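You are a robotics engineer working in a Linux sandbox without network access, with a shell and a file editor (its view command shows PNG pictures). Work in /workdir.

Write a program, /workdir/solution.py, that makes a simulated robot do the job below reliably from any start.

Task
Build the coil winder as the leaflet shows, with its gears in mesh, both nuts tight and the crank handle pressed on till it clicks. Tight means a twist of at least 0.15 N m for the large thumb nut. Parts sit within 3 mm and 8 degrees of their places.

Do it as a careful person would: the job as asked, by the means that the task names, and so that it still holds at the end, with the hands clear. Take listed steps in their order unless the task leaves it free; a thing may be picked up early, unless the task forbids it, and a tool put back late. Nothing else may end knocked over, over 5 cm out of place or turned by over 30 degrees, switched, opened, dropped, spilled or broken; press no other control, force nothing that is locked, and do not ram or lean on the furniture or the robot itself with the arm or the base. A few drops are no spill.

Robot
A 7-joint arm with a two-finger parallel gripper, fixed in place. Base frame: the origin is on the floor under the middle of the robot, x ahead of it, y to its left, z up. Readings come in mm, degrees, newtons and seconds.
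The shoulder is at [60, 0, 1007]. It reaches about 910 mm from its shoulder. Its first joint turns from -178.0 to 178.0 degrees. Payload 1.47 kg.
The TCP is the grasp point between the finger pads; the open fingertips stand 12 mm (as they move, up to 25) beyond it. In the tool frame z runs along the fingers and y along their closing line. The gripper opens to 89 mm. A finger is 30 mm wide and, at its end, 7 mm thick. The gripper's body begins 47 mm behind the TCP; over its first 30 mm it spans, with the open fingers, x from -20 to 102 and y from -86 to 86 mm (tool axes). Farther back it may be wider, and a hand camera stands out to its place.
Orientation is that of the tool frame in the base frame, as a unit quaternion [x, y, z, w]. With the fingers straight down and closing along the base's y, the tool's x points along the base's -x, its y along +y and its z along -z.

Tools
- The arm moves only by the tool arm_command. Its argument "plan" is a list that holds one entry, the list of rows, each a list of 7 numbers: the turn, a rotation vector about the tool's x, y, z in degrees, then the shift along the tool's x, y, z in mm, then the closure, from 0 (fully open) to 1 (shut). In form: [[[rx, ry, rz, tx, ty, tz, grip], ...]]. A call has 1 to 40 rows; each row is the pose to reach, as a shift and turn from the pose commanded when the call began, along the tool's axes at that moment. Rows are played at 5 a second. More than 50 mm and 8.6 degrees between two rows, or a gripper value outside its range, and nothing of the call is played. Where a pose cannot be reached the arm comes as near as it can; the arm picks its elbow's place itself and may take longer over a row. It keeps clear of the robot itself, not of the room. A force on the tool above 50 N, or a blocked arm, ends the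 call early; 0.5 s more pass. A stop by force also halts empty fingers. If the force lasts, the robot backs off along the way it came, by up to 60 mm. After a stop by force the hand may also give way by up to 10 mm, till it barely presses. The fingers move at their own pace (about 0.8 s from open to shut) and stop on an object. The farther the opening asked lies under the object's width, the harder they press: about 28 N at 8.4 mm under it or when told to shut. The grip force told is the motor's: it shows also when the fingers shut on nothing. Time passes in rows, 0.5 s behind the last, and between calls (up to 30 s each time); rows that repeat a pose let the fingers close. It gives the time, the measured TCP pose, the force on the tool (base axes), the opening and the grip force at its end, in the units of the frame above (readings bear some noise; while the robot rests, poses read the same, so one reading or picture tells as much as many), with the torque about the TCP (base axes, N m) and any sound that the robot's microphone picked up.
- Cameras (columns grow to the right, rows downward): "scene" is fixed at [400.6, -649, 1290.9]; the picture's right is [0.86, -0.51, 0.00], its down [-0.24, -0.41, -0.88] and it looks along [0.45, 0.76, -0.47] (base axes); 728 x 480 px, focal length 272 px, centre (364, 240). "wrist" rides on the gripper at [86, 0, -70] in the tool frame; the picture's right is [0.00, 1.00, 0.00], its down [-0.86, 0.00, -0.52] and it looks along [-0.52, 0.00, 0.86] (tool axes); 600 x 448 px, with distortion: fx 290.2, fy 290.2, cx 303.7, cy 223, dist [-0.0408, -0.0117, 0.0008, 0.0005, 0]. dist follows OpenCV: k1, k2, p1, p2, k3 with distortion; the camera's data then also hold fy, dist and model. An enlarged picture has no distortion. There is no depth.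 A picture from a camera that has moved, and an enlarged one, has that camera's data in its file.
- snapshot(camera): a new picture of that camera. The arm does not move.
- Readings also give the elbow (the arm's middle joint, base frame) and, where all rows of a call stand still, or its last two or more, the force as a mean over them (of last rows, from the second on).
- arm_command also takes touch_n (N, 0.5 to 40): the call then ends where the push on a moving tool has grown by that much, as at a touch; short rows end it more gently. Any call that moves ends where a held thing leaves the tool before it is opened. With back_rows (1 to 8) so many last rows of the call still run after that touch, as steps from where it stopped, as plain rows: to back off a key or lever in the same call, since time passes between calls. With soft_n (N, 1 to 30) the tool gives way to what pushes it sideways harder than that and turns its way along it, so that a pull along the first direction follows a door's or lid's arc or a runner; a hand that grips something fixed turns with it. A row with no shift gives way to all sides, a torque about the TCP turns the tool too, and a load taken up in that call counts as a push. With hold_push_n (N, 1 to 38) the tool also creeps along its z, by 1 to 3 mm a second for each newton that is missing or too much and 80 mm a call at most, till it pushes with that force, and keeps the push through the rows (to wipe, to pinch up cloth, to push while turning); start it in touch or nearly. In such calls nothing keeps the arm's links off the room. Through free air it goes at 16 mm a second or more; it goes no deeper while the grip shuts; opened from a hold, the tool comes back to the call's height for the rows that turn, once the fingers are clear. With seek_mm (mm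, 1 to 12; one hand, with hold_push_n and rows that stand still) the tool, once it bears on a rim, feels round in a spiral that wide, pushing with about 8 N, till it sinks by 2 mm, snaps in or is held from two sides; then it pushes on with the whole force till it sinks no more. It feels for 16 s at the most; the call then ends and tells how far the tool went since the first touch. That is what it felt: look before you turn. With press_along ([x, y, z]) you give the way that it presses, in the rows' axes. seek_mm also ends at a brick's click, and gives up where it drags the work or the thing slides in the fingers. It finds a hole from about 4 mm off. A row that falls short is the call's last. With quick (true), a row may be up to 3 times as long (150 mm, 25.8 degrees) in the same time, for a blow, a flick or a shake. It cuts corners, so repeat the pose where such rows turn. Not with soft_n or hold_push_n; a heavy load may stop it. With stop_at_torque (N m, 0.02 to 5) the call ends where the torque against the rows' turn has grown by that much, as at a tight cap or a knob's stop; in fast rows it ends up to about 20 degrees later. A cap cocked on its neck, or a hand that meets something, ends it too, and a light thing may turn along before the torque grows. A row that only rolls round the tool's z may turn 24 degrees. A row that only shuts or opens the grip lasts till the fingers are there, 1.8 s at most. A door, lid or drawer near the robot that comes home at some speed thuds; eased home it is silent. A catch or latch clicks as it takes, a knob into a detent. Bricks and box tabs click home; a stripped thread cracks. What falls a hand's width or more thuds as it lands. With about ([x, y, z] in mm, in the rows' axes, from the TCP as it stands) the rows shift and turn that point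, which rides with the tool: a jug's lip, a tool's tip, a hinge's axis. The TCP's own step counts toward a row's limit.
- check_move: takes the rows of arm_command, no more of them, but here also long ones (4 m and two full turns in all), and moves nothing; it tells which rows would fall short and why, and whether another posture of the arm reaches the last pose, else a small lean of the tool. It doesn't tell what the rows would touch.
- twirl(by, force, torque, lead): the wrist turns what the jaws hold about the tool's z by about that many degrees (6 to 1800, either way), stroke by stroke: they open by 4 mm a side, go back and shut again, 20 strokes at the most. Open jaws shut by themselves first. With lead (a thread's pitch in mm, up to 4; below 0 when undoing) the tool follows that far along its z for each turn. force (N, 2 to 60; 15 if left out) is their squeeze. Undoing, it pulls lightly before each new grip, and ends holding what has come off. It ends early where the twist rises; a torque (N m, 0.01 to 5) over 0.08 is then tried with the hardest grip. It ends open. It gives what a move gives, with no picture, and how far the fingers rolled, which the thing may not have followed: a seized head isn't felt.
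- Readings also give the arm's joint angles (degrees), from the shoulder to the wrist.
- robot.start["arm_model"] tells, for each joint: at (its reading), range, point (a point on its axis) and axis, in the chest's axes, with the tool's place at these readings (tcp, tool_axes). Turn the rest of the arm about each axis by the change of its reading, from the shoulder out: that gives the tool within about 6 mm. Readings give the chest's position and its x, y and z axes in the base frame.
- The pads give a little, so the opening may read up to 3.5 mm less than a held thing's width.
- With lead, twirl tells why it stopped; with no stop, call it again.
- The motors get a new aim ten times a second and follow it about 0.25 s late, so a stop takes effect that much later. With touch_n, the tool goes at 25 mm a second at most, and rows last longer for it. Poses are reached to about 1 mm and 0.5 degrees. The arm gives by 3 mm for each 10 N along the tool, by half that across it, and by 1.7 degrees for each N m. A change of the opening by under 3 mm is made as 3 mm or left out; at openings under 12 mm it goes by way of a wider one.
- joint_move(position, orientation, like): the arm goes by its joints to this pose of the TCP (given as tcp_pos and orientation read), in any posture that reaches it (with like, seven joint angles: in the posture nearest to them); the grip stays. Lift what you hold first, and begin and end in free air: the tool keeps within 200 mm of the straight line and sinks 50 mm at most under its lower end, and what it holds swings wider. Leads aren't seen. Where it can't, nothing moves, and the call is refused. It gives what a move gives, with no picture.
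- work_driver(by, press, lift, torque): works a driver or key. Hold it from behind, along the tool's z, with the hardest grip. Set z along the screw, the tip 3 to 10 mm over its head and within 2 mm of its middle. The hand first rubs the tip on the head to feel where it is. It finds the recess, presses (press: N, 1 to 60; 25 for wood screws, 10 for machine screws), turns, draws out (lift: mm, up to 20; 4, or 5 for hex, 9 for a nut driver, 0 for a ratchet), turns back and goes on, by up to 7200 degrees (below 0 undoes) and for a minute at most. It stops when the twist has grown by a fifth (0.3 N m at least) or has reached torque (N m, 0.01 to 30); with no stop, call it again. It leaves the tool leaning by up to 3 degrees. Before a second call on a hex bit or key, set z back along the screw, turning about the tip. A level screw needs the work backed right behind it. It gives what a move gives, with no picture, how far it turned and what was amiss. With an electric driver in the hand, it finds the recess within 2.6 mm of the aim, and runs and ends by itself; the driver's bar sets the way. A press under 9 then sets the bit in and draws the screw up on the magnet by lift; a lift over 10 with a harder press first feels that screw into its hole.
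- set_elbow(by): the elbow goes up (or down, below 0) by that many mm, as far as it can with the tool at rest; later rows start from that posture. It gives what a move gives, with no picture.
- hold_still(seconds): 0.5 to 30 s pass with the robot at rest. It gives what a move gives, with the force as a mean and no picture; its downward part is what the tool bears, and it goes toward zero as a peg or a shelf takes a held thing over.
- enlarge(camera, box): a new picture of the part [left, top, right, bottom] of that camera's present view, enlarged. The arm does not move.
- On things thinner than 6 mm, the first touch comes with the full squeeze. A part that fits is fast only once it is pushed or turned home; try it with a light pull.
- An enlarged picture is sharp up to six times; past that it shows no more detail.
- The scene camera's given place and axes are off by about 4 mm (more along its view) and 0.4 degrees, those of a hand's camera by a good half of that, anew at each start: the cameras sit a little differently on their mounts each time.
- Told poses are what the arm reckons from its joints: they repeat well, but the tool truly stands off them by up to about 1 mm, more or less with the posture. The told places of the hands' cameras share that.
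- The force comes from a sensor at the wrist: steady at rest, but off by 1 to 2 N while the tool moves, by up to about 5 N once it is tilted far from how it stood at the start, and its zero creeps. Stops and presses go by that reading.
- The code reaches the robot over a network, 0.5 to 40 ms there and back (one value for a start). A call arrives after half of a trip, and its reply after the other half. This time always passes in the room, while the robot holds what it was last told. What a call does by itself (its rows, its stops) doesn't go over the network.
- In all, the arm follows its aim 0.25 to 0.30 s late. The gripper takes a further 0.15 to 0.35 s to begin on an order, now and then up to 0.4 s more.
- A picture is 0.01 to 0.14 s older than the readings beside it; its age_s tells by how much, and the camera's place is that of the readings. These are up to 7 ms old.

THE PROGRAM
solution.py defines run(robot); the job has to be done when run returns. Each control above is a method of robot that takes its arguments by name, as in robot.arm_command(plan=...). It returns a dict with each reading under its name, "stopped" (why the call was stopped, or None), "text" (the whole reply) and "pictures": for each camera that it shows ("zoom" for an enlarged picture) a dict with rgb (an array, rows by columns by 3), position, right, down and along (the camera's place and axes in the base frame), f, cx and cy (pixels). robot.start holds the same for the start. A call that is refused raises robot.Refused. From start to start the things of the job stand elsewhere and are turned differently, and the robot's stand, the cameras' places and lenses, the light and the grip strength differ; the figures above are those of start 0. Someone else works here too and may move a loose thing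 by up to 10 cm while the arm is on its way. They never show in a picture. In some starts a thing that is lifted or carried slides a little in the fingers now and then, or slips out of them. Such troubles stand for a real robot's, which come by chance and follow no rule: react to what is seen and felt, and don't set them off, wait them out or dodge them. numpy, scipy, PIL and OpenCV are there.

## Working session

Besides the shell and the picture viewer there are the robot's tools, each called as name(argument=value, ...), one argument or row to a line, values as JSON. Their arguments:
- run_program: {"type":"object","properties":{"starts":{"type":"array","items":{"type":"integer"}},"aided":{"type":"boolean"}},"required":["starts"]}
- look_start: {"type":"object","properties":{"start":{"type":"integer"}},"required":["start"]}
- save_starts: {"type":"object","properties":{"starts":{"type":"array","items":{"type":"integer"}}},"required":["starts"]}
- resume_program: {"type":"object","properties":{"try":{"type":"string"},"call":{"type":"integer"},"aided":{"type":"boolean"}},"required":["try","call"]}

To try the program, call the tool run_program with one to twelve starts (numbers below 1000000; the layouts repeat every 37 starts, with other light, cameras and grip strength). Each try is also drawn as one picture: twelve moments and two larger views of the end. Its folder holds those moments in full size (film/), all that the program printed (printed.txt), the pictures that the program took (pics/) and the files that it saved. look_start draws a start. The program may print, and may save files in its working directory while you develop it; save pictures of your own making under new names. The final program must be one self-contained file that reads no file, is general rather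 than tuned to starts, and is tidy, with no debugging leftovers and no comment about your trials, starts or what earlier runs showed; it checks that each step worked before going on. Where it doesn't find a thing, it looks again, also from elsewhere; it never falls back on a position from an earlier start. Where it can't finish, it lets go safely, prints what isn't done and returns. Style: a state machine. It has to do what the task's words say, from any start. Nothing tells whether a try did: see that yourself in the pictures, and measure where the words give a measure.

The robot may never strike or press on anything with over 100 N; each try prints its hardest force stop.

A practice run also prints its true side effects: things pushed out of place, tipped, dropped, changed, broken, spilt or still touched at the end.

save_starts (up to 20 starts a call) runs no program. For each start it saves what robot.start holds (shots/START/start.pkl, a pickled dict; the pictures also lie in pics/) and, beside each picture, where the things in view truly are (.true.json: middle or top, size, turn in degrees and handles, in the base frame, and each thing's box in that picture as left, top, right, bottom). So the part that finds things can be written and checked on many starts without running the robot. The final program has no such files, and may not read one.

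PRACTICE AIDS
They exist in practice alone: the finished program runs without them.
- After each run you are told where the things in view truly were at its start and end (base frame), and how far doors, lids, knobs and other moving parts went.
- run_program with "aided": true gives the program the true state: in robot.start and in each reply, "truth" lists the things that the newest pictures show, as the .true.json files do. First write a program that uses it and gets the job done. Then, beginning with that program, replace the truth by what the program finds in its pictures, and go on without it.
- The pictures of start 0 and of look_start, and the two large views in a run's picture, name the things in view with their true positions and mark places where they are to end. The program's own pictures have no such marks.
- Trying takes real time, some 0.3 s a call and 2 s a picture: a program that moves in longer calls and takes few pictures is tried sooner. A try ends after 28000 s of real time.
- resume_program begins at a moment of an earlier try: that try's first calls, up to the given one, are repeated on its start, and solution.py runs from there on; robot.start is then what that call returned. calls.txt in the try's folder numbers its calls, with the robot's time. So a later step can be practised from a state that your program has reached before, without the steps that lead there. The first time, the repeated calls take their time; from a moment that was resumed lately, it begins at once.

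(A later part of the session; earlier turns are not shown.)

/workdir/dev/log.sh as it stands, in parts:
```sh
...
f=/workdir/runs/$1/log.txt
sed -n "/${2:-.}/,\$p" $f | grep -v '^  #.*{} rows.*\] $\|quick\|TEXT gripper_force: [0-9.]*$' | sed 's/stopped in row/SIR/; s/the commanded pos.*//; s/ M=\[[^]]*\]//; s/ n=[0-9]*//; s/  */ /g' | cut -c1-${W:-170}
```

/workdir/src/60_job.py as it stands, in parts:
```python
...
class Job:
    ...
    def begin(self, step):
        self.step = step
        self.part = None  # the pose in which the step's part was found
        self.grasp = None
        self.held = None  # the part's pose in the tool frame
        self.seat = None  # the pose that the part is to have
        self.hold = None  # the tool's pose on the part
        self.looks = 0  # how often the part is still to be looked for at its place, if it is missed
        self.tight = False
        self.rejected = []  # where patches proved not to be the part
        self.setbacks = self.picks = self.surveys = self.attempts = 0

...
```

run_program(
  starts=[39,41,43,45,47,49],
  aided=true,
)

```text
start 39: the program ran to its end; ended at 1064 s after 556 calls; force stops 0; side effects: cw plate is still touched; picture: runs/027_start39/film.png
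truly, at the start (base frame, mm): winder base middle [568.0, 217.0, 755.0], turned -96.0 degrees; orange crank gear middle [490.0, 407.0, 752.0], turned -112.0 degrees; teal double gear middle [601.0, 541.0, 741.0], turned -33.0 degrees; purple riser middle [365.0, 396.0, 736.0], turned 142.0 degrees; yellow spindle gear middle [407.0, 272.0, 746.0], turned 169.0 degrees; walnut top plate middle [597.0, -22.0, 745.0], turned -81.0 degrees; white pillar middle [450.0, 99.0, 743.0], turned -8.0 degrees; white pillar middle [411.0, 533.0, 743.0], turned 82.0 degrees; red hand wheel middle [498.0, -87.0, 743.0], turned 30.0 degrees; blue bobbin middle [390.0, -179.0, 746.0], turned -79.0 degrees; large thumb nut middle [452.0, 192.0, 737.0], turned 28.0 degrees; large thumb nut middle [414.0, -72.0, 737.0], turned 174.0 degrees; black crank handle middle [500.0, -3.0, 739.0], turned -127.0 degrees
truly, at the end (base frame, mm): winder base middle [568.0, 217.0, 755.0], turned -96.0 degrees; orange crank gear middle [448.0, 437.0, 752.0], turned -168.0 degrees; teal double gear middle [506.0, 518.0, 741.0], turned -23.0 degrees; yellow spindle gear middle [465.0, 317.0, 746.0], turned -121.0 degrees; walnut top plate middle [598.0, -22.0, 811.0], turned -81.0 degrees; white pillar middle [465.0, 199.0, 743.0], turned -64.0 degrees; red hand wheel middle [525.0, -142.0, 743.0], turned 12.0 degrees; blue bobbin middle [445.0, -283.0, 746.0], turned -70.0 degrees; large thumb nut middle [506.0, -233.0, 737.0], turned 69.0 degrees; black crank handle middle [526.0, -48.0, 743.0], turned 65.0 degrees; plate rest middle [597.0, -22.0, 736.0], turned -81.0 degrees; turntable leaflet middle [771.0, -35.0, 863.0], turned 90.0 degrees; stepper driver middle [591.0, -334.0, 749.0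], turned -90.0 degrees; stepper driver middle [591.0, -378.0, 749.0], turned -90.0 degrees; nylon standoff middle [420.0, -355.0, 736.0], turned -90.0 degrees; yellow relay middle [539.0, -400.0, 750.0], turned -90.0 degrees

start 41: the program ran to its end; ended at 978 s after 515 calls; force stops 0; side effects: cw twin on the floor; cw pillar1 on the floor; cw plate is still touched; picture: runs/027_start41/film.png
truly, at the start (base frame, mm): winder base middle [471.0, 269.0, 755.0], turned 141.0 degrees; orange crank gear middle [359.0, 578.0, 752.0], turned -33.0 degrees; teal double gear middle [448.0, 440.0, 741.0], turned -159.0 degrees; purple riser middle [551.0, 459.0, 736.0], turned 40.0 degrees; yellow spindle gear middle [488.0, 565.0, 746.0], turned 47.0 degrees; walnut top plate middle [569.0, -50.0, 745.0], turned -81.0 degrees; white pillar middle [570.0, 538.0, 743.0], turned -88.0 degrees; white pillar middle [591.0, 460.0, 743.0], turned 68.0 degrees; red hand wheel middle [480.0, -56.0, 743.0], turned 86.0 degrees; blue bobbin middle [354.0, -38.0, 746.0], turned 87.0 degrees; large thumb nut middle [321.0, 134.0, 737.0], turned 94.0 degrees; large thumb nut middle [298.0, 236.0, 737.0], turned -25.0 degrees; black crank handle middle [330.0, 78.0, 739.0], turned 102.0 degrees; plate rest middle [569.0, -50.0, 736.0], turned -81.0 degrees; turntable leaflet middle [721.0, 15.0, 863.0], turned 90.0 degrees
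truly, at the end (base frame, mm): winder base middle [471.0, 269.0, 755.0], turned 141.0 degrees; orange crank gear middle [339.0, 398.0, 752.0], turned -15.0 degrees; teal double gear middle [264.0, 591.0, 11.0], turned -85.0 degrees; yellow spindle gear middle [400.0, 489.0, 746.0], turned 46.0 degrees; walnut top plate middle [572.0, -51.0, 810.0], turned -79.0 degrees; white pillar middle [480.0, 529.0, 743.0], turned -118.0 degrees; red hand wheel middle [480.0, 429.0, 743.0], turned 29.0 degrees; blue bobbin middle [533.0, -93.0, 748.0], turned 139.0 degrees; large thumb nut middle [320.0, 136.0, 737.0], turned 97.0 degrees; large thumb nut middle [498.0, 113.0, 737.0], turned -55.0 degrees; black crank handle middle [438.0, 172.0, 743.0], turned -85.0 degrees; plate rest middle [569.0, -50.0, 736.0], turned -81.0 degrees; turntable leaflet middle [721.0, 15.0, 863.0], turned 90.0 degrees; red fuse middle [489.0, -270.0, 747.0], turned -90.0 degrees; stepper driver middle [541.0, -284.0, 749.0], turned -90.0 degrees; blue fuse middle [489.0, -310.0, 747.0], turned -90.0 degrees

start 43: the program ran to its end; ended at 723 s after 414 calls; force stops 0; side effects: cw plate is still touched; picture: runs/027_start43/film.png
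truly, at the start (base frame, mm): winder base middle [275.0, 387.0, 755.0], turned -48.0 degrees; orange crank gear middle [358.0, 451.0, 752.0], turned -91.0 degrees; teal double gear middle [64.0, 538.0, 741.0], turned -126.0 degrees; purple riser middle [209.0, 578.0, 736.0], turned -107.0 degrees; yellow spindle gear middle [114.0, 677.0, 746.0], turned 103.0 degrees; walnut top plate middle [558.0, 312.0, 745.0], turned -47.0 degrees; white pillar middle [266.0, 550.0, 743.0], turned 18.0 degrees; white pillar middle [174.0, 652.0, 743.0], turned 93.0 degrees; red hand wheel middle [547.0, 38.0, 743.0], turned -54.0 degrees; blue bobbin middle [437.0, 421.0, 746.0], turned 46.0 degrees; large thumb nut middle [451.0, 260.0, 737.0], turned 95.0 degrees; large thumb nut middle [456.0, 67.0, 737.0], turned 85.0 degrees; black crank handle middle [560.0, 207.0, 739.0], turned -106.0 degrees; winder leaflet middle [374.0, 713.0, 863.0], turned -45.0 degrees; plate rest middle [558.0, 312.0, 736.0], turned -47.0 degrees
truly, at the end (base frame, mm): winder base middle [275.0, 387.0, 755.0], turned -48.0 degrees; orange crank gear middle [479.0, 178.0, 752.0], turned 167.0 degrees; teal double gear middle [18.0, 525.0, 741.0], turned -155.0 degrees; yellow spindle gear middle [88.0, 596.0, 746.0], turned 60.0 degrees; walnut top plate middle [558.0, 312.0, 810.0], turned -47.0 degrees; white pillar middle [450.0, 320.0, 743.0], turned -34.0 degrees; white pillar middle [174.0, 652.0, 743.0], turned 93.0 degrees; red hand wheel middle [592.0, 8.0, 743.0], turned 34.0 degrees; blue bobbin middle [88.0, 483.0, 746.0], turned -11.0 degrees; large thumb nut middle [359.0, 242.0, 737.0], turned 111.0 degrees; large thumb nut middle [537.0, 91.0, 737.0], turned 94.0 degrees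; black crank handle middle [595.0, 147.0, 743.0], turned -130.0 degrees; plate rest middle [558.0, 312.0, 736.0], turned -47.0 degrees; turntable leaflet middle [676.0, 415.0, 863.0], turned 135.0 degrees; red fuse middle [713.0, 49.0, 747.0], turned -45.0 degrees; stepper driver middle [760.0, 76.0, 749.0], turned -45.0 degrees

start 45: the program ran to its end; ended at 1218 s after 640 calls; force stops 0; side effects: cw plate is still touched; picture: runs/027_start45/film.png
truly, at the start (base frame, mm): winder base middle [564.0, 415.0, 755.0], turned 81.0 degrees; orange crank gear middle [508.0, 668.0, 752.0], turned -97.0 degrees; teal double gear middle [603.0, 605.0, 741.0], turned -173.0 degrees; purple riser middle [374.0, 353.0, 736.0], turned -51.0 degrees; yellow spindle gear middle [388.0, 549.0, 746.0], turned 126.0 degrees; walnut top plate middle [617.0, 45.0, 745.0], turned -85.0 degrees; white pillar middle [535.0, 224.0, 743.0], turned -174.0 degrees; white pillar middle [423.0, 341.0, 743.0], turned -128.0 degrees; red hand wheel middle [407.0, 250.0, 743.0], turned 15.0 degrees; blue bobbin middle [449.0, 71.0, 746.0], turned -30.0 degrees; large thumb nut middle [513.0, 14.0, 737.0], turned -145.0 degrees; large thumb nut middle [470.0, 302.0, 737.0], turned -89.0 degrees; black crank handle middle [492.0, 213.0, 739.0], turned -128.0 degrees
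truly, at the end (base frame, mm): winder base middle [564.0, 415.0, 755.0], turned 81.0 degrees; orange crank gear middle [448.0, 427.0, 752.0], turned -165.0 degrees; teal double gear middle [470.0, 556.0, 741.0], turned 177.0 degrees; yellow spindle gear middle [387.0, 498.0, 746.0], turned 81.0 degrees; walnut top plate middle [618.0, 45.0, 809.0], turned -85.0 degrees; white pillar middle [525.0, 158.0, 743.0], turned -60.0 degrees; white pillar middle [394.0, 450.0, 743.0], turned 119.0 degrees; red hand wheel middle [586.0, 210.0, 743.0], turned -57.0 degrees; blue bobbin middle [426.0, 268.0, 746.0], turned -70.0 degrees; large thumb nut middle [513.0, 14.0, 737.0], turned -145.0 degrees; large thumb nut middle [487.0, 261.0, 737.0], turned -165.0 degrees; black crank handle middle [466.0, 187.0, 743.0], turned 16.0 degrees; plate rest middle [617.0, 45.0, 736.0], turned -85.0 degrees; turntable leaflet middle [771.0, 115.0, 863.0], turned 90.0 degrees; red fuse middle [539.0, -170.0, 747.0], turned -90.0 degrees; stepper driver middle [591.0, -184.0, 749.0], turned -90.0 degrees

start 47: the program ran to its end; ended at 1107 s after 624 calls; force stops 0; side effects: cw plate is still touched; picture: runs/027_start47/film.png
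truly, at the start (base frame, mm): winder base middle [431.0, 348.0, 755.0], turned -36.0 degrees; orange crank gear middle [208.0, 394.0, 752.0], turned 29.0 degrees; teal double gear middle [235.0, 589.0, 741.0], turned 120.0 degrees; purple riser middle [471.0, 433.0, 736.0], turned 95.0 degrees; yellow spindle gear middle [92.0, 526.0, 746.0], turned -98.0 degrees; walnut top plate middle [670.0, 201.0, 745.0], turned -40.0 degrees; white pillar middle [167.0, 477.0, 743.0], turned 80.0 degrees; white pillar middle [257.0, 470.0, 743.0], turned -134.0 degrees; red hand wheel middle [455.0, 150.0, 743.0], turned 109.0 degrees; blue bobbin middle [623.0, 119.0, 746.0], turned -44.0 degrees; large thumb nut middle [329.0, 292.0, 737.0], turned 171.0 degrees; large thumb nut middle [528.0, 72.0, 737.0], turned -6.0 degrees; black crank handle middle [571.0, 211.0, 739.0], turned -86.0 degrees
truly, at the end (base frame, mm): winder base middle [431.0, 348.0, 755.0], turned -36.0 degrees; orange crank gear middle [249.0, 395.0, 752.0], turned 33.0 degrees; teal double gear middle [238.0, 551.0, 741.0], turned 115.0 degrees; purple riser middle [539.0, 150.0, 736.0], turned 2.0 degrees; yellow spindle gear middle [154.0, 581.0, 746.0], turned -34.0 degrees; walnut top plate middle [670.0, 201.0, 810.0], turned -40.0 degrees; white pillar middle [117.0, 592.0, 739.0], turned 164.0 degrees; white pillar middle [279.0, 480.0, 743.0], turned -89.0 degrees; red hand wheel middle [673.0, 39.0, 743.0], turned -158.0 degrees; blue bobbin middle [566.0, 6.0, 746.0], turned -108.0 degrees; large thumb nut middle [550.0, 81.0, 737.0], turned 114.0 degrees; large thumb nut middle [622.0, 50.0, 737.0], turned -33.0 degrees; black crank handle middle [533.0, 215.0, 743.0], turned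 -122.0 degrees; plate rest middle [670.0, 201.0, 736.0], turned -40.0 degrees; turntable leaflet middle [747.0, 344.0, 863.0], turned 135.0 degrees; grey parts caddy middle [860.0, -61.0, 737.0], turned -45.0 degrees

start 49: the program ran to its end; ended at 1198 s after 634 calls; force stops 0; side effects: cw plate is still touched; picture: runs/027_start49/film.png
truly, at the start (base frame, mm): winder base middle [535.0, 256.0, 755.0], turned 47.0 degrees; orange crank gear middle [587.0, 518.0, 752.0], turned -165.0 degrees; teal double gear middle [483.0, 471.0, 741.0], turned 175.0 degrees; purple riser middle [586.0, 441.0, 736.0], turned 30.0 degrees; yellow spindle gear middle [558.0, 647.0, 746.0], turned 23.0 degrees; walnut top plate middle [620.0, 1.0, 745.0], turned -85.0 degrees; white pillar middle [373.0, 137.0, 743.0], turned -11.0 degrees; white pillar middle [501.0, 531.0, 743.0], turned -9.0 degrees; red hand wheel middle [407.0, -37.0, 743.0], turned 179.0 degrees; blue bobbin middle [389.0, 54.0, 746.0], turned 135.0 degrees; large thumb nut middle [551.0, 32.0, 737.0], turned -28.0 degrees; large thumb nut middle [489.0, 78.0, 737.0], turned -147.0 degrees; black crank handle middle [508.0, -56.0, 739.0], turned -135.0 degrees; winder leaflet middle [768.0, 491.0, 863.0], turned -91.0 degrees
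truly, at the end (base frame, mm): winder base middle [535.0, 256.0, 755.0], turned 47.0 degrees; orange crank gear middle [405.0, 396.0, 752.0], turned -157.0 degrees; teal double gear middle [422.0, 515.0, 741.0], turned -173.0 degrees; yellow spindle gear middle [525.0, 456.0, 746.0], turned -107.0 degrees; walnut top plate middle [621.0, 1.0, 810.0], turned -86.0 degrees; white pillar middle [583.0, 83.0, 739.0], turned -32.0 degrees; white pillar middle [465.0, 456.0, 743.0], turned 1.0 degrees; red hand wheel middle [542.0, -121.0, 743.0], turned -160.0 degrees; blue bobbin middle [483.0, 29.0, 746.0], turned 117.0 degrees; large thumb nut middle [551.0, 32.0, 737.0], turned -28.0 degrees; large thumb nut middle [524.0, 103.0, 737.0], turned 88.0 degrees; black crank handle middle [596.0, -96.0, 743.0], turned 129.0 degrees; plate rest middle [620.0, 1.0, 736.0], turned -85.0 degrees; turntable leaflet middle [771.0, 65.0, 863.0], turned 90.0 degrees; red fuse middle [539.0, -220.0, 747.0], turned -90.0 degrees; stepper driver middle [591.0, -234.0, 749.0], turned -90.0 degrees
```

```bash
cd /workdir && for s in 39 41 43 45 47 49; do echo "-- $s: $(grep RESULT runs/027_start$s/log.txt | sed 's/RESULT //; s/setbacks /sb/; s/ gear//; s/secs //' | tr '\n' ';' | cut -c1-700)"; grep 'Error' runs/027_start$s/log.txt; done; cat runs/027_start*/log.txt | grep '^PART\|^outlines' | sed 's/\(\.[0-9][0-9]\)[0-9]*/\1/g; s/  */ /g' | grep -v ' 0 true.*, 0)$' | cut -c1-120
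```

```text
-- 39: ok orange [0] sb1 54;ok teal [0] sb1 19;ok yellow [108, 108, 107, 107, 0] sb3 265;ok wheel [0] sb1 18;ok nut [180, 0, 0] sb2 96;ok bobbin [0] sb1 18;ok riser [0] sb1 24;ok pillar [88, 88, 0] sb2 98;ok handle [0] sb1 64;
    raise IndexError('Cannot choose from an empty sequence')
IndexError: Cannot choose from an empty sequence
-- 41: ok orange [0] sb1 18;FAILED teal None sb1 dropped 123.0 ([264.0, 591.0, 11.0], -85.0, 0);ok yellow [0] sb1 17;ok wheel [0] sb1 18;ok nut [0, 0] sb2 34;FAILED bobbin [90, 90, 90, 90, 90, 90, 90, 90] sb10 dropped 505.7 ([533.0, -93.0, 748.0], 139.0, 90);ok riser [0] sb1 21;ok pillar [0] sb1 19;ok handle [87, 0] sb1 56;
    raise IndexError('Cannot choose from an empty sequence')
IndexError: Cannot choose from an empty sequence
-- 43: ok orange [0] sb1 16;ok teal [0] sb2 16;ok yellow [0] sb1 16;ok wheel [0] sb1 17;ok nut [0] sb1 80;ok bobbin [0] sb1 18;ok riser [0] sb1 17;ok pillar [88, 0] sb1 46;ok handle [0] sb1 18;
    raise IndexError('Cannot choose from an empty sequence')
IndexError: Cannot choose from an empty sequence
-- 45: ok orange [0] sb1 16;ok teal [180, 89, 0] sb1 138;ok yellow [108, 106, 0] sb1 297;ok wheel [0] sb1 21;ok nut [180, 90, 0] sb1 113;ok bobbin [0] sb1 19;ok riser [0] sb2 16;ok pillar [0] sb1 20;ok handle [88, 88, 0] sb3 83;
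    raise IndexError('Cannot choose from an empty sequence')
IndexError: Cannot choose from an empty sequence
-- 47: ok orange [0] sb1 18;ok teal [0] sb1 21;ok yellow [0] sb1 17;ok wheel [0] sb1 24;ok nut [90, 0] sb2 50;ok bobbin [0] sb1 19;ok riser [91, 0] sb1 59;ok pillar [0] sb1 18;ok handle [87, 0] sb4 54;
    raise IndexError('Cannot choose from an empty sequence')
IndexError: Cannot choose from an empty sequence
-- 49: ok orange [0] sb2 16;ok teal [0] sb1 18;ok yellow [108, 108, 106, 0] sb2 193;ok wheel [3] sb1 52;ok nut [180, 0] sb1 49;ok bobbin [0] sb1 19;ok riser [0] sb1 20;ok pillar [0] sb1 20;FAILED handle None sb1 dropped 859.3 ([596.0, -96.0, 743.0], 129.0, 180);
    raise IndexError('Cannot choose from an empty sequence')
IndexError: Cannot choose from an empty sequence
outlines 0.29 [451.58 192.61 738.28] -165.15 1.14e-05 722.02
outlines 0.79 [417.76 72.24 741.11] 164.50 107.85 730.07
PART yellow gear [417.76 72.24 741.11] 165 108 true ([418.0, 72.0, 741.0], 45.0, 110)
outlines 0.75 [417.89 72.1 741.13] 164.63 107.87 730.10
PART yellow gear [417.89 72.1 741.13] 165 108 true ([418.0, 72.0, 741.0], 45.0, 110)
outlines 0.67 [424.56 331.87 740.83] 165.73 107.01 729.64
PART yellow gear [424.56 331.87 740.83] 166 107 true ([425.0, 332.0, 741.0], 46.0, 109)
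outlines 0.32 [413.42 -71.51 738.05] -22.68 0.96 721.56
outlines 0.85 [463.72 231.13 740.97] 87.98 106.73 729.74
PART yellow gear [463.72 231.13 740.97] 88 107 true ([464.0, 231.0, 741.0], -2.0, 110)
outlines 0.32 [464.96 317.08 747.35] 179.24 0.67 740.75
PART nut [369.17 269.06 735.78] 62 180 true ([370.0, 269.0, 736.0], 133.0, 180)
PART riser [431.62 344.85 735.75] 153 0 true ([432.0, 345.0, 736.0], 126.0, 180)
PART pillar [442.24 193.44 739.59] 131 88 true ([442.0, 193.0, 739.0], 42.0, 90)
PART pillar [440.85 228.33 739.62] 103 88 true ([441.0, 229.0, 739.0], 14.0, 90)
outlines 0.31 [298.54 235.77 738.61] 70.66 0.49 722.24
outlines 0.33 [321.26 134.45 738.28] 113.27 0.55 721.90
outlines 1.0 [533.69 -92.9 748.36] 49.16 89.68 729.27
PART bobbin [533.69 -92.9 748.36] 49 90 true ([533.0, -93.0, 748.0], 139.0, 90)
PART bobbin [533.99 -92.85 748.34] -131 90 true ([533.0, -93.0, 748.0], 139.0, 90)
PART bobbin [533.94 -92.78 748.5 ] 49 90 true ([533.0, -93.0, 748.0], 139.0, 90)
PART bobbin [533.79 -92.89 748.62] 49 90 true ([533.0, -93.0, 748.0], 139.0, 90)
PART bobbin [533.78 -92.66 748.47] -131 90 true ([533.0, -93.0, 748.0], 139.0, 90)
PART bobbin [533.79 -92.94 748.61] 49 90 true ([533.0, -93.0, 748.0], 139.0, 90)
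PART bobbin [533.85 -92.75 748.73] 49 90 true ([533.0, -93.0, 748.0], 139.0, 90)
PART bobbin [533.96 -92.89 748.37] 49 90 true ([533.0, -93.0, 748.0], 139.0, 90)
PART handle [341.43 276.62 739.16] 140 87 true ([341.0, 276.0, 739.0], 53.0, 87)
outlines 0.36 [450.91 259.97 738.59] 7.15 0.42 722.23
outlines 0.36 [455.83 67.11 738.52] -1.78 0.16 722.23
outlines 0.35 [ 88.33 595.93 750.58] -160.32 179.98 744.07
outlines 0.37 [585.92 282.23 742.22] -151.02 96.51 730.14
PART riser [ 14.36 632.16 736.03] 28 0 true ([14.0, 632.0, 736.0], 121.0, 180)
PART pillar [388.04 384.96 739.66] -135 88 true ([388.0, 385.0, 739.0], -45.0, 90)
PART handle [593.48 145.62 743.3 ] 3 0 true None
outlines 0.98 [508.85 234.28 741.13] 117.50 179.72 729.99
PART teal gear [508.85 234.28 741.13] 118 180 true None
outlines 1.0 [388.65 477.77 758.07] -2.59 89.40 730.07
PART teal gear [388.65 477.77 758.07] -3 89 true ([389.0, 477.0, 758.0], -92.0, 90)
outlines 0.28 [470.39 302.24 738.09] 62.08 0.36 721.75
outlines 0.44 [ 539.19 -252.29 752.94] 91.58 23.14 732.65
outlines 0.36 [ 513.04 -442.9 763.91] -79.73 83.97 748.67
outlines 0.27 [513.35 14.35 738.03] -47.09 0.00 721.78
outlines 0.75 [371.49 504.39 740.84] -117.31 107.51 729.74
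PART yellow gear [371.49 504.39 740.84] -117 108 true ([371.0, 504.0, 741.0], -27.0, 110)
outlines 0.78 [388.28 497.45 740.82] 93.04 106.09 729.48
PART yellow gear [388.28 497.45 740.82] 93 106 true ([388.0, 497.0, 741.0], -177.0, 109)
outlines 0.25 [470.56 302.2 738.16] 25.45 0.48 721.79
PART nut [363.62 327.23 736.64] 137 180 true ([364.0, 327.0, 736.0], 171.0, 180)
outlines 0.35 [388.02 497.16 750.29] 31.48 91.26 738.70
PART nut [428.99 264.41 740.85] 96 90 true ([429.0, 264.0, 742.0], -174.0, 90)
PART riser [369.33 407.69 735.7 ] 43 0 true ([369.0, 407.0, 736.0], -114.0, 180)
PART handle [386.8 336.34 738.31] 175 88 true ([387.0, 336.0, 739.0], 84.0, 87)
PART handle [387.59 305.86 738.32] 140 88 true ([388.0, 305.0, 739.0], -126.0, 87)
outlines 0.31 [328.89 291.69 737.86] 118.86 0.36 721.52
PART nut [541.17 152.61 741.79] -41 90 true ([541.0, 152.0, 742.0], 49.0, 90)
PART riser [345.44 325.9 737.75] -88 91 true ([345.0, 326.0, 738.0], 3.0, 90)
PART handle [444.77 241.1 738.38] -37 87 true ([444.0, 241.0, 739.0], 47.0, 87)
outlines 0.31 [551.15 32.27 737.98] -67.48 0.15 721.69
outlines 0.32 [489.2 78.01 738.19] -38.93 0.23 721.88
outlines 0.79 [419.7 448.29 741.25] -156.23 107.50 730.15
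PART yellow gear [419.7 448.29 741.25] -156 108 true ([420.0, 448.0, 741.0], -96.0, 110)
outlines 0.83 [419.63 448.25 741.23] -155.98 107.68 730.17
PART yellow gear [419.63 448.25 741.23] -156 108 true ([420.0, 448.0, 741.0], -96.0, 110)
outlines 0.81 [525.05 474.93 741.12] 113.62 105.87 729.74
PART yellow gear [525.05 474.93 741.12] 114 106 true ([525.0, 475.0, 741.0], 175.0, 109)
outlines 0.86 [428.04 39.03 744.93] 0.19 3.97 729.94
PART wheel [427.53 38.97 744.31] -19 3 true ([427.0, 39.0, 745.0], -151.0, 3)
PART nut [491.24 362.29 736.23] 147 180 true ([491.0, 362.0, 736.0], 6.0, 180)
```

```bash
cd /workdir && f() { sed -n "/$2/,\$p" runs/027_start$1/log.txt | grep -v '^ fit\|TEXT\|^== .*\(locate\|recover\|survey\)\|^  #[0-9]* *{} rows=[0-9][0-9]\|hold_still\|joint_move' | sed 's/np.float64//g; s/\(\.[0-9]\)[0-9]*/\1/g; s/ M=\[[^]]*\]//; s/  */ /g; s/stopped in row/SIR/' | cut -c1-150 | head -$3; }; f 41 'DROPPED bobbin' 24; echo; f 39 'PART yellow' 60 | grep -v '{} rows=[4-9]'
```

```text
DROPPED bobbin [455.5 -48.9 730. ]
SETBACK .
 #289 {} rows=2 t=506.7 p=[455.1, -88.8, 818.5] F=[-0.3, 0.4, -0.5] w=52.4 q=[24, 24, -38, 116, 12, 70, -14] 
 #290 {} rows=2 t=507.7 p=[455.9, -89.1, 824.2] F=[-0.2, 0.3, -0.4] w=52.4 q=[24, 24, -38, 116, 11, 71, -14] 
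 #294 set_elbow {'by': 150} rows= t=517.7 p=[541.3, -303.6, 821.3] F=[-0.4, 0.0, 0.1] w=52.4 q=[-20, 29, -14, 103, 9, 48, 72] 
outlines 1.0 [533.6 -92.9 748.3] 49.1 89.6 729.2
== call 304 t=538.7 pick the bobbin on the yellow gear
PART bobbin [533.6 -92.9 748.3] 49 90 true ([533.0, -93.0, 748.0], 139.0, 90)
grasp 14.7 ((61.7), (65.0)) True 89.6
 #306 {'touch_n': 6} rows=14 t=548.0 p=[524.1, -104.3, 765.3] F=[-0.9, -0.9, 0.9] w=52.4 q=[-51, 33, 16, 128, 80, 58, -157] SIR 14: the force on the t
SETBACK the fingers met something on their way to the bobbin
 #307 {} rows=2 t=549.0 p=[524.1, -104.1, 765.3] F=[-0.6, -0.7, 0.6] w=52.4 q=[-51, 33, 16, 128, 80, 58, -157] 
 #308 {} rows=6 t=550.8 p=[523.9, -103.5, 819.7] F=[-0.7, 0.0, -0.4] w=52.4 q=[-52, 24, 16, 131, 78, 60, -150] 
== call 313 t=558.4 pick the bobbin on the yellow gear
PART bobbin [533.9 -92.8 748.3] -131 90 true ([533.0, -93.0, 748.0], 139.0, 90)
grasp 11.2 ((-118.5), (-25.0)) True 90.1
 #315 {'touch_n': 6} rows=14 t=570.5 p=[527.4, -100.4, 764.3] F=[-0.8, 0.1, 0.0] w=52.4 q=[-12, 20, -6, 131, 56, 30, 64] SIR 14: the force on the tool
SETBACK the fingers met something on their way to the bobbin
 #316 {} rows=2 t=571.5 p=[527.5, -100.4, 764.4] F=[-0.5, 0.2, 0.3] w=52.4 q=[-12, 20, -6, 131, 56, 30, 64] 
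 #317 {} rows=7 t=573.5 p=[527.1, -100.7, 824.5] F=[-0.1, 0.2, -0.5] w=52.4 q=[-10, 11, -9, 132, 46, 36, 74] 
== call 322 t=579.6 pick the bobbin on the yellow gear
PART bobbin [533.9 -92.7 748.5 ] 49 90 true ([533.0, -93.0, 748.0], 139.0, 90)
grasp 19.3 ((-118.9), (-2.1e-30)) True 90.0
 #324 {'touch_n': 6} rows=14 t=587.1 p=[530.7, -98.4, 770.6] F=[-0.4, 0.6, 1.0] w=52.1 q=[4, 22, -16, 126, 11, 34, 111] SIR 14: the force on the tool 

PART yellow gear [417.7 72.2 741.1] 165 108 true ([418.0, 72.0, 741.0], 45.0, 110)
grasp 27.1 ((-26.5), (1.4e-30)) True 107.8
 #142 {'touch_n': 6} rows=13 t=275.0 p=[423.4, 71.0, 778.9] F=[0.1, 0.2, 0.2] w=40.7 q=[-1, 4, 12, 150, -2, 27, 28] SIR 11: the force on the tool chan
SETBACK the fingers met something on their way to the yellow gear
 #143 {} rows=2 t=275.9 p=[423.3, 71.0, 778.9] F=[0.1, 0.2, 0.3] w=40.7 q=[-1, 4, 12, 150, -2, 27, 28] 
outlines 0.7 [417.8 72.1 741.1] 164.6 107.8 730.1
== call 155 t=302.6 pick the yellow gear on the riser
PART yellow gear [417.8 72.1 741.1] 165 108 true ([418.0, 72.0, 741.0], 45.0, 110)
grasp 28.0 ((-25.9), (-25.0)) True 107.8
 TRUTH white pillar [453.0, 101.0, 743.0] yaw -8.0 tilt 0
 #157 {'touch_n': 6} rows=14 t=316.9 p=[429.0, 69.1, 760.9] F=[0.1, 0.2, -0.3] w=40.7 q=[4, 21, 2, 127, 10, 56, 14] 
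 #158 {} rows=2 t=318.5 p=[429.0, 69.1, 760.9] F=[0.2, 0.1, -0.1] w=27.4 q=[4, 21, 2, 127, 10, 56, 14] 
== call 159 t=320.5 set_down the yellow gear on the riser
 #161 {'touch_n': 6} rows=12 t=327.0 p=[435.7, 329.1, 767.3] F=[0.2, -0.1, 0.0] w=27.4 q=[23, 34, 13, 105, 13, 59, 41] 
 #162 {'touch_n': 2} rows=18 t=329.7 p=[435.7, 329.3, 760.9] F=[0.4, 0.4, 0.7] w=27.4 q=[23, 35, 13, 105, 13, 58, 41] SIR 11: the force on the tool ch
 #163 {} rows=2 t=331.1 p=[435.7, 329.3, 761.0] F=[0.4, 0.3, 0.4] w=40.7 q=[23, 35, 13, 105, 13, 58, 41] 
outlines 0.6 [424.5 331.8 740.8] 165.7 107.0 729.6
== call 174 t=357.3 pick the yellow gear on the riser
PART yellow gear [424.5 331.8 740.8] 166 107 true ([425.0, 332.0, 741.0], 46.0, 109)
grasp 10.6 ((122.8), (-24.9)) True 107.0
 #176 {'touch_n': 6} rows=13 t=364.1 p=[419.3, 332.9, 759.9] F=[-0.1, 0.0, 0.3] w=40.7 q=[26, 24, 22, 129, -65, 33, -63] 
 #177 {} rows=2 t=365.6 p=[419.3, 332.9, 759.9] F=[-0.1, -0.1, 0.3] w=27.4 q=[26, 24, 22, 129, -65, 33, -63] 
== call 178 t=367.6 set_down the yellow gear on the riser
 TRUTH yellow spindle gear [464.0, 225.0, 742.0] yaw -2.0 tilt 106
SETBACK the arm stopped on its way: SIR 18: the held thing left the tool; the commanded pose is now the measured one
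 TRUTH yellow spindle gear [464.0, 231.0, 741.0] yaw -2.0 tilt 110
 #180 {} rows=2 t=373.2 p=[415.6, 336.3, 832.0] F=[0.1, 0.1, 0.1] w=35.9 q=[14, 15, 29, 125, -5, 40, -58] 
 #181 {} rows=2 t=374.2 p=[415.6, 336.3, 831.9] F=[0.2, 0.0, 0.1] w=35.9 q=[14, 15, 29, 125, -5, 40, -58] 
outlines 0.3 [413.4 -71.5 738.0] -22.6 0.9 721.5
outlines 0.8 [463.7 231.1 740.9] 87.9 106.7 729.7
== call 201 t=428.5 pick the yellow gear on the riser
PART yellow gear [463.7 231.1 740.9] 88 107 true ([464.0, 231.0, 741.0], -2.0, 110)
grasp 13.8 ((57.6), (-25.0)) True 106.7
 #203 {'touch_n': 6} rows=14 t=436.9 p=[464.0, 236.6, 760.3] F=[0.5, 0.1, 0.2] w=40.7 q=[22, 31, 17, 112, -32, 60, -28] 
 #204 {} rows=2 t=438.5 p=[464.1, 236.5, 760.5] F=[0.6, 0.0, 0.6] w=27.4 q=[22, 31, 17, 112, -32, 60, -28] 
== call 205 t=440.4 set_down the yellow gear on the riser
 #207 {'touch_n': 6} rows=12 t=450.8 p=[447.8, 304.6, 763.9] F=[-0.3, -0.1, 0.2] w=27.4 q=[54, 31, 4, 126, -87, 61, 153] 
 #208 {'touch_n': 2} rows=18 t=453.7 p=[447.9, 304.3, 757.3] F=[0.3, -0.3, 1.1] w=27.4 q=[54, 32, 4, 126, -87, 61, 154] SIR 12: the force on the tool 
 TRUTH yellow spindle gear [459.0, 298.0, 746.0] yaw -112.0 tilt 0
 #209 {} rows=2 t=455.1 p=[447.9, 304.3, 757.3] F=[0.2, -0.3, 0.6] w=40.3 q=[54, 32, 4, 126, -87, 61, 154] 
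== call 214 t=463.1 pick the yellow gear on the riser
PART yellow gear [458.3 298.8 746.4] -134 0 true ([459.0, 298.0, 746.0], -112.0, 0)
grasp 0.0 ((11.6), (0.0)) False 0.0
 #216 {'touch_n': 6} rows=14 t=468.4 p=[458.3, 298.7, 767.1] F=[0.3, 0.1, 0.2] w=29.6 q=[15, 26, 22, 122, -16, 35, 0] 
 #217 {} rows=2 t=469.3 p=[458.3, 298.8, 767.4] F=[0.2, 0.1, 0.2] w=29.6 q=[15, 25, 22, 122, -16, 35, 0] 
 #218 {} rows=2 t=470.3 p=[458.3, 298.8, 767.3] F=[0.1, 0.1, 0.1] w=29.6 q=[15, 25, 22, 122, -16, 35, 0] 
 #220 {} rows=2 t=471.9 p=[458.4, 298.7, 767.4] F=[0.2, 0.4, 0.3] w=15.9 q=[15, 26, 22, 122, -16, 35, -1] 
== call 222 t=473.9 aim the yellow gear on the riser
RESULT ok yellow gear [108, 108, 107, 107, 0] setbacks 3 secs 265
```

```bash
cd /workdir && grep -n 'TRUTH white\|DROPPED' runs/027_start41/log.txt | head; sed -n '/DROPPED handle/,$p' runs/027_start49/log.txt | grep '^ fit\|^==' | head -24 | cut -c1-150;  grep -h SETBACK runs/027_*/log.txt | sort | uniq -c
```

```text
38:DROPPED orange gear [377.85 209.82 730.  ]
85:DROPPED teal gear [419.94 449.47 730.  ]
181:DROPPED yellow gear [400.64 529.64 730.  ]
233:DROPPED wheel [459.72 424.07 730.  ]
282:DROPPED nut [497.02 114.87 730.  ]
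376:DROPPED bobbin [455.59 -48.97 730.  ]
543:DROPPED riser [540.28 488.42 730.  ]
594:  TRUTH white pillar [229.0, 664.0, 17.0] yaw -163.0 tilt 137
597:DROPPED pillar [341.34 610.16 730.  ]
600:  TRUTH white pillar [247.0, 677.0, 13.0] yaw -151.0 tilt 180
== call 455 t=859.3 recover the handle on the wheel
== call 459 t=863.7 locate the handle on the wheel
== call 461 t=869.0 locate the handle on the wheel
== call 463 t=875.2 locate the handle on the wheel
 fit111 fit_turned q=0.13 n=157 d=[ 0.18  0.28  0.17  0.   -0.    0.  ] at=[467.84 473.71 730.17] yaw=0.0 tilt=0.0
 fit112 fit_fallen q=0.39 n=138 d=[ 0.02 -0.46  0.44  0.    0.   -0.  ] at=[467.69 471.98 757.34] yaw=180.0 tilt=180.0
 fit113 fit_fallen q=0.19 n=155 d=[ 0.49 -0.24 -0.22  1.71 -0.25 -2.28] at=[468.56 482.62 738.15] yaw=-90.8 tilt=89.7
 fit114 fit_fallen q=0.18 n=168 d=[ 0.02 -0.23 -0.16 -0.72  0.07  0.63] at=[465.27 455.79 739.15] yaw=-95.4 tilt=92.7
== call 466 t=878.3 locate the handle on the wheel
 fit115 fit_turned q=0.18 n=157 d=[-0.27 -0.32  0.22 -0.    0.   -0.  ] at=[ 541.11 -341.36  730.22] yaw=-0.0 tilt=0.0
 fit116 fit_fallen q=0.20 n=138 d=[ 1.04 -0.75  0.31 -0.   -0.    0.  ] at=[ 543.63 -350.39  757.21] yaw=-180.0 tilt=180.0
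 fit117 fit_fallen q=0.22 n=158 d=[ 0.08  0.29 -0.19 -1.95 -0.64  0.16] at=[ 542.84 -357.18  738.17] yaw=-69.8 tilt=90.0
 fit118 fit_fallen q=0.18 n=170 d=[ 0.59  0.22  0.18 -0.91 -0.28 -0.89] at=[ 535.   -331.59  739.48] yaw=107.6 tilt=91.1
== call 469 t=887.3 locate the handle on the wheel
== call 472 t=894.5 locate the handle on the wheel
== call 474 t=898.5 locate the handle on the wheel
 fit119 fit_turned q=0.34 n=158 d=[ 0.35  0.31 -0.11  0.    0.   -0.  ] at=[ 589.8  -238.67  729.89] yaw=-0.0 tilt=0.0
 fit120 fit_fallen q=0.36 n=138 d=[ 0.76 -0.18 -0.1   0.   -0.   -0.  ] at=[ 591.8  -236.95  756.8 ] yaw=180.0 tilt=180.0
 fit121 fit_fallen q=0.33 n=156 d=[ 0.07 -0.09 -0.11 -0.97 -0.32  0.33] at=[ 596.29 -251.69  738.25] yaw=108.1 tilt=89.0
 fit122 fit_fallen q=0.27 n=168 d=[-0.43  0.01  0.08 -0.96 -0.4   3.59] at=[ 587.45 -225.94  739.39] yaw=108.9 tilt=91.0
== call 477 t=900.2 locate the handle on the wheel
== call 479 t=904.8 locate the handle on the wheel
== call 481 t=908.4 locate the handle on the wheel
 fit123 fit_turned q=0.28 n=158 d=[ 0.01  0.04 -0.25 -0.   -0.    0.  ] at=[ 589.17 -326.32  729.75] yaw=0.0 tilt=0.0
     54 SETBACK .
      1 SETBACK the arm stopped on its way: stopped in row 16: the held thing left the tool; the commanded pose is now the measured one
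      1 SETBACK the arm stopped on its way: stopped in row 18: the held thing left the tool; the commanded pose is now the measured one
      1 SETBACK the arm stopped on its way: stopped in row 19: the arm was blocked (arm near the robot's body); the commanded pose is now the measured one
      1 SETBACK the arm stopped on its way: stopped in row 3: the arm was blocked (arm near the robot's body); the commanded pose is now the measured one
      1 SETBACK the arm stopped on its way: stopped in row 5: the held thing left the tool; the commanded pose is now the measured one
      2 SETBACK the arm stopped on its way: stopped in row 6: the held thing left the tool; the commanded pose is now the measured one
      4 SETBACK the arm stopped on its way: stopped in row 7: the held thing left the tool; the commanded pose is now the measured one
      1 SETBACK the arm stopped on its way: stopped in row 9: the held thing left the tool; the commanded pose is now the measured one
      1 SETBACK the fingers did not close on the handle
      8 SETBACK the fingers met something on their way to the bobbin
      2 SETBACK the fingers met something on their way to the yellow gear
      1 SETBACK the teal gear is no longer there
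```

```bash
cd /workdir && grep -n -B3 'SETBACK the arm\|SETBACK the fingers did' runs/027_*/log.txt | grep '#\|==' | grep 'stopped\|w=0.0\|==' | sed 's/runs.027_//; s/log.txt//; s/ M=\[[^]]*\]//; s/ F=\[[^]]*\]//; s/; the comm.*//' | cut -c1-190; sed -n '/DROPPED handle/,$p' runs/027_start49/log.txt | grep '^ fit' | awk '{print $2,$3,$(NF-4),$(NF-3),$(NF-2),$NF}' | grep ' -\(8\|9\|10\)[0-9]\.' | head
```

```text
start39/-222-  #179  {} rows=40 t=371.6 p=[415.5, 336.4, 832.0] w=0.0 q=[14, 15, 29, 125, -5, 40, -58] stopped in row 18: the held thing left the tool
start39/-414-  #316  {} rows=7 t=636.4 p=[412.6, -73.3, 822.8] w=0.0 q=[-9, -6, -4, 151, 6, 35, -88] stopped in row 7: the held thing left the tool
start39/-588-  #431  {} rows=26 t=831.9 p=[452.3, 195.1, 833.3] w=0.0 q=[4, 8, 10, 136, 51, 45, -124] stopped in row 16: the held thing left the tool
start41/-301-  #240  {} rows=7 t=435.0 p=[322.0, 134.6, 812.3] w=0.0 q=[48, -14, -23, 159, -9, 40, 4] stopped in row 5: the held thing left the tool
start41/-348-  #270  {} rows=10 t=480.5 p=[414.7, -158.3, 821.0] w=3.5 q=[20, 24, -47, 120, 16, 71, -14] stopped in row 9: the held thing left the tool
start45/-576-  #443  {} rows=22 t=891.7 p=[376.4, 344.6, 823.7] w=0.0 q=[47, 10, 2, 132, -4, 34, 33] stopped in row 7: the held thing left the tool
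start45/-712-  #538  {} rows=7 t=1033.3 p=[472.9, 194.6, 825.8] w=0.0 q=[20, 24, 14, 110, -22, 69, -25] stopped in row 7: the held thing left the tool
start45/-786-  #587  {} rows=7 t=1125.1 p=[375.0, 337.3, 821.6] w=0.0 q=[15, 10, 37, 138, -55, 32, -77] stopped in row 6: the held thing left the tool
start47/-238-  #175  {} rows=7 t=307.6 p=[328.8, 291.8, 821.5] w=0.0 q=[26, 1, 22, 143, 0, 36, 8] stopped in row 7: the held thing left the tool
start47/-735-== call 528 t=933.2 locate the handle on the wheel
start47/-736-  #529  {} rows=21 t=938.3 p=[-221.4, 657.9, 827.2] w=31.6 q=[107, 67, 18, 38, -16, 77, 113] stopped in row 19: the arm was blocked (arm near the robot's body)
start47/-744-== call 533 t=942.8 locate the handle on the wheel
start47/-745-  #534  {} rows=4 t=944.0 p=[-222.5, 658.0, 827.7] w=31.6 q=[107, 67, 18, 37, -16, 77, 114] stopped in row 3: the arm was blocked (arm near the robot's body)
start49/-37-  #34  {} rows=17 t=67.4 p=[554.4, 458.4, 839.0] w=0.0 q=[32, 40, 13, 86, -11, 43, 4] stopped in row 6: the held thing left the tool
fit_turned q=0.19 at=[597.02 -98.75 729.97] tilt=0.0
fit_fallen q=0.36 597.27 -101.3 756.47] tilt=180.0
fit_fallen q=0.17 at=[592.26 -85.21 739.39] tilt=91.4
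fit_fallen q=0.04 632.18 -108.22 739.39] tilt=92.0
```

```bash
cd /workdir && g() { sed -n "$(($2-$3)),$2p" runs/027_start$1/log.txt | grep -v 'TEXT' | grep -v 'rows=2 .*w=3[0-9]' | sed 's/np.float64//g; s/\(\.[0-9]\)[0-9]*/\1/g; s/ M=\[[^]]*\]//; s/  */ /g; s/stopped in row/SIR/; s/q=\[[^]]*\]//' | cut -c1-130; echo; }; g 39 414 8; g 41 301 8; g 47 238 8; g 45 576 12; g 45 712 9; g 45 786 9
```

```text
grasp 2.0 ((81.6), (4.0)) False 9.4e-05
 #310 {} rows=4 t=628.0 p=[413.8, -72.8, 822.7] F=[0.1, 0.4, 0.7] w=37.4  
 #311 {'touch_n': 6} rows=13 t=631.1 p=[414.0, -72.8, 758.0] F=[0.0, 0.3, 0.5] w=37.4  
 fit071 pick q=0.8 n=160 d=[-0.0 -0.0 0.4 0. -0. -0. ] at=[413.3 -71.7 729.5] yaw=-0.0 tilt=0.0
 #315 {} rows=2 t=634.7 p=[412.8, -72.3, 758.3] F=[0.1, 0.4, 0.9] w=21.8  
 TRUTH large thumb nut [408.0, -92.0, 738.0] yaw 168.0 tilt 2
 #316 {} rows=7 t=636.4 p=[412.6, -73.3, 822.8] F=[0.2, 0.3, 0.4] w=0.0  SIR 7: the held thing left the tool; the commanded pose i

== call 234 t=425.8 pick the nut at the orange end
PART nut [321.1 134.2 736.1] -118 0 true ([321.0, 134.0, 737.0], 94.0, 0)
grasp 3.2 ((2.7), (-5.0)) False 0.0
 #235 {} rows=4 t=427.6 p=[322.4, 135.0, 824.0] F=[-0.1, 1.0, -0.3] w=36.5  
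 #236 {'touch_n': 6} rows=14 t=431.0 p=[322.5, 134.3, 759.2] F=[0.0, 0.6, -0.1] w=36.5  
 fit047 pick q=0.8 n=166 d=[-0.1 -0.0 0.0 0. -0. -0. ] at=[320.9 134.2 729.7] yaw=-0.0 tilt=0.0
 #239 {} rows=2 t=433.6 p=[322.5, 135.2, 758.9] F=[-0.3, 0.6, -0.2] w=22.7  
 #240 {} rows=7 t=435.0 p=[322.0, 134.6, 812.3] F=[-0.4, 0.3, -0.3] w=0.0  SIR 5: the held thing left the tool; the commanded pose

grasp 1.3 ((-7.3), (0.0)) False 0.0
 #169 {} rows=4 t=298.9 p=[328.6, 291.7, 822.1] F=[0.2, 0.4, 0.3] w=37.2  
 #170 {'touch_n': 6} rows=14 t=302.3 p=[328.4, 291.1, 756.0] F=[-0.1, 0.0, -0.2] w=37.2  
 fit043 pick q=0.8 n=162 d=[-0.1 -0.3 0.4 -0. -0. -0. ] at=[328.4 291.1 729.2] yaw=-0.0 tilt=0.0
 #174 {} rows=2 t=305.7 p=[328.7, 291.4, 756.5] F=[-0.2, 0.3, -0.1] w=22.3  
 TRUTH large thumb nut [369.0, 317.0, 736.0] yaw 61.0 tilt 180
 #175 {} rows=7 t=307.6 p=[328.8, 291.8, 821.5] F=[-0.2, 0.3, 0.1] w=0.0  SIR 7: the held thing left the tool; the commanded pose 

== call 434 t=879.2 pick the riser on the yellow pin
grasp 0.3 ((-48.4), (9.0e-31)) False 9.0e-05
 #435 {} rows=6 t=881.2 p=[373.4, 353.6, 821.5] F=[0.9, 0.3, -0.2] w=30.4  
 #436 {'touch_n': 6} rows=13 t=884.4 p=[374.2, 353.5, 757.1] F=[0.9, 0.1, 0.0] w=30.4  
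 fit101 pick q=0.9 n=153 d=[-0.3 -0.0 -0.0 0. -0. 0. ] at=[373.4 353.5 729.6] yaw=0.0 tilt=0.0
 #440 {} rows=2 t=887.9 p=[373.1, 353.6, 756.7] F=[0.7, 0.2, 0.0] w=16.0  
 #441 {} rows=7 t=889.9 p=[373.5, 353.5, 821.7] F=[1.1, 0.1, 0.0] w=16.0  
 fit102 fit_held q=0.8 n=102 d=[ 0.6 0.1 -0.3 0.5 0.0 -0. ] at=[373.4 353.8 793.9] yaw=-0.0 tilt=0.1
== call 442 t=889.9 aim the riser on the yellow pin
 TRUTH purple riser [358.0, 346.0, 738.0] yaw -81.0 tilt 90
 #443 {} rows=22 t=891.7 p=[376.4, 344.6, 823.7] F=[0.9, 0.3, -0.5] w=0.0  SIR 7: the held thing left the tool; the commanded pose

 fit126 fit_fallen q=0.8 n=171 d=[-1.1 0.8 -0.3 0.8 -0.2 -1.3] at=[464.4 170.6 738.0] yaw=70.7 tilt=87.1
 fit127 fit_fallen q=0.4 n=161 d=[ 0.1 0.3 0.1 -2. 0.6 1.2] at=[474.0 195.7 739.4] yaw=-95.3 tilt=89.9
== call 533 t=1021.8 pick the handle on the wheel
grasp 6.4 ((45.3), (-25.0)) True 87.1
 #534 {} rows=18 t=1026.9 p=[473.3, 194.7, 825.2] F=[0.2, 0.3, -0.2] w=31.6  
 #535 {'touch_n': 6} rows=13 t=1030.1 p=[473.2, 195.0, 760.4] F=[0.0, 0.6, -0.2] w=31.6  
 fit128 pick q=0.7 n=138 d=[-0.7 -0.8 -0.5 0.3 -0.1 -0.1] at=[463.6 169.8 737.5] yaw=70.6 tilt=86.8
 #537 {} rows=2 t=1031.5 p=[473.2, 194.8, 760.3] F=[0.1, 0.6, -0.1] w=18.0  
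 TRUTH black crank handle [444.0, 142.0, 746.0] yaw 126.0 tilt 164
 #538 {} rows=7 t=1033.3 p=[472.9, 194.6, 825.8] F=[0.1, 0.1, -0.3] w=0.0  SIR 7: the held thing left the tool; the commanded pose

 fit143 fit_fallen q=0.2 n=171 d=[ 0.7 0.0 -0.1 -0. 1.8 0.1] at=[374.0 336.2 739.1] yaw=-179.8 tilt=93.8
== call 582 t=1110.6 pick the handle on the wheel
PART handle [386.8 336.3 738.3] 175 88 true ([387.0, 336.0, 739.0], 84.0, 87)
grasp 8.9 ((128.2), (-25.0)) True 88.1
 #583 {} rows=33 t=1118.8 p=[375.5, 336.8, 824.1] F=[0.8, 0.5, -0.8] w=32.0  
 #584 {'touch_n': 6} rows=13 t=1122.0 p=[375.9, 337.4, 759.2] F=[0.9, 0.1, -1.0] w=32.0  
 fit144 pick q=0.7 n=138 d=[-0.0 -0.3 0.2 0.0 1.2 -0.5] at=[400.1 334.8 738.0] yaw=-174.6 tilt=86.9
 #586 {} rows=2 t=1123.5 p=[375.7, 337.3, 759.4] F=[0.8, 0.3, -0.6] w=17.6  
 TRUTH black crank handle [388.0, 305.0, 739.0] yaw -126.0 tilt 87
 #587 {} rows=7 t=1125.1 p=[375.0, 337.3, 821.6] F=[0.8, 0.8, -0.6] w=0.0  SIR 6: the held thing left the tool; the commanded pose
```

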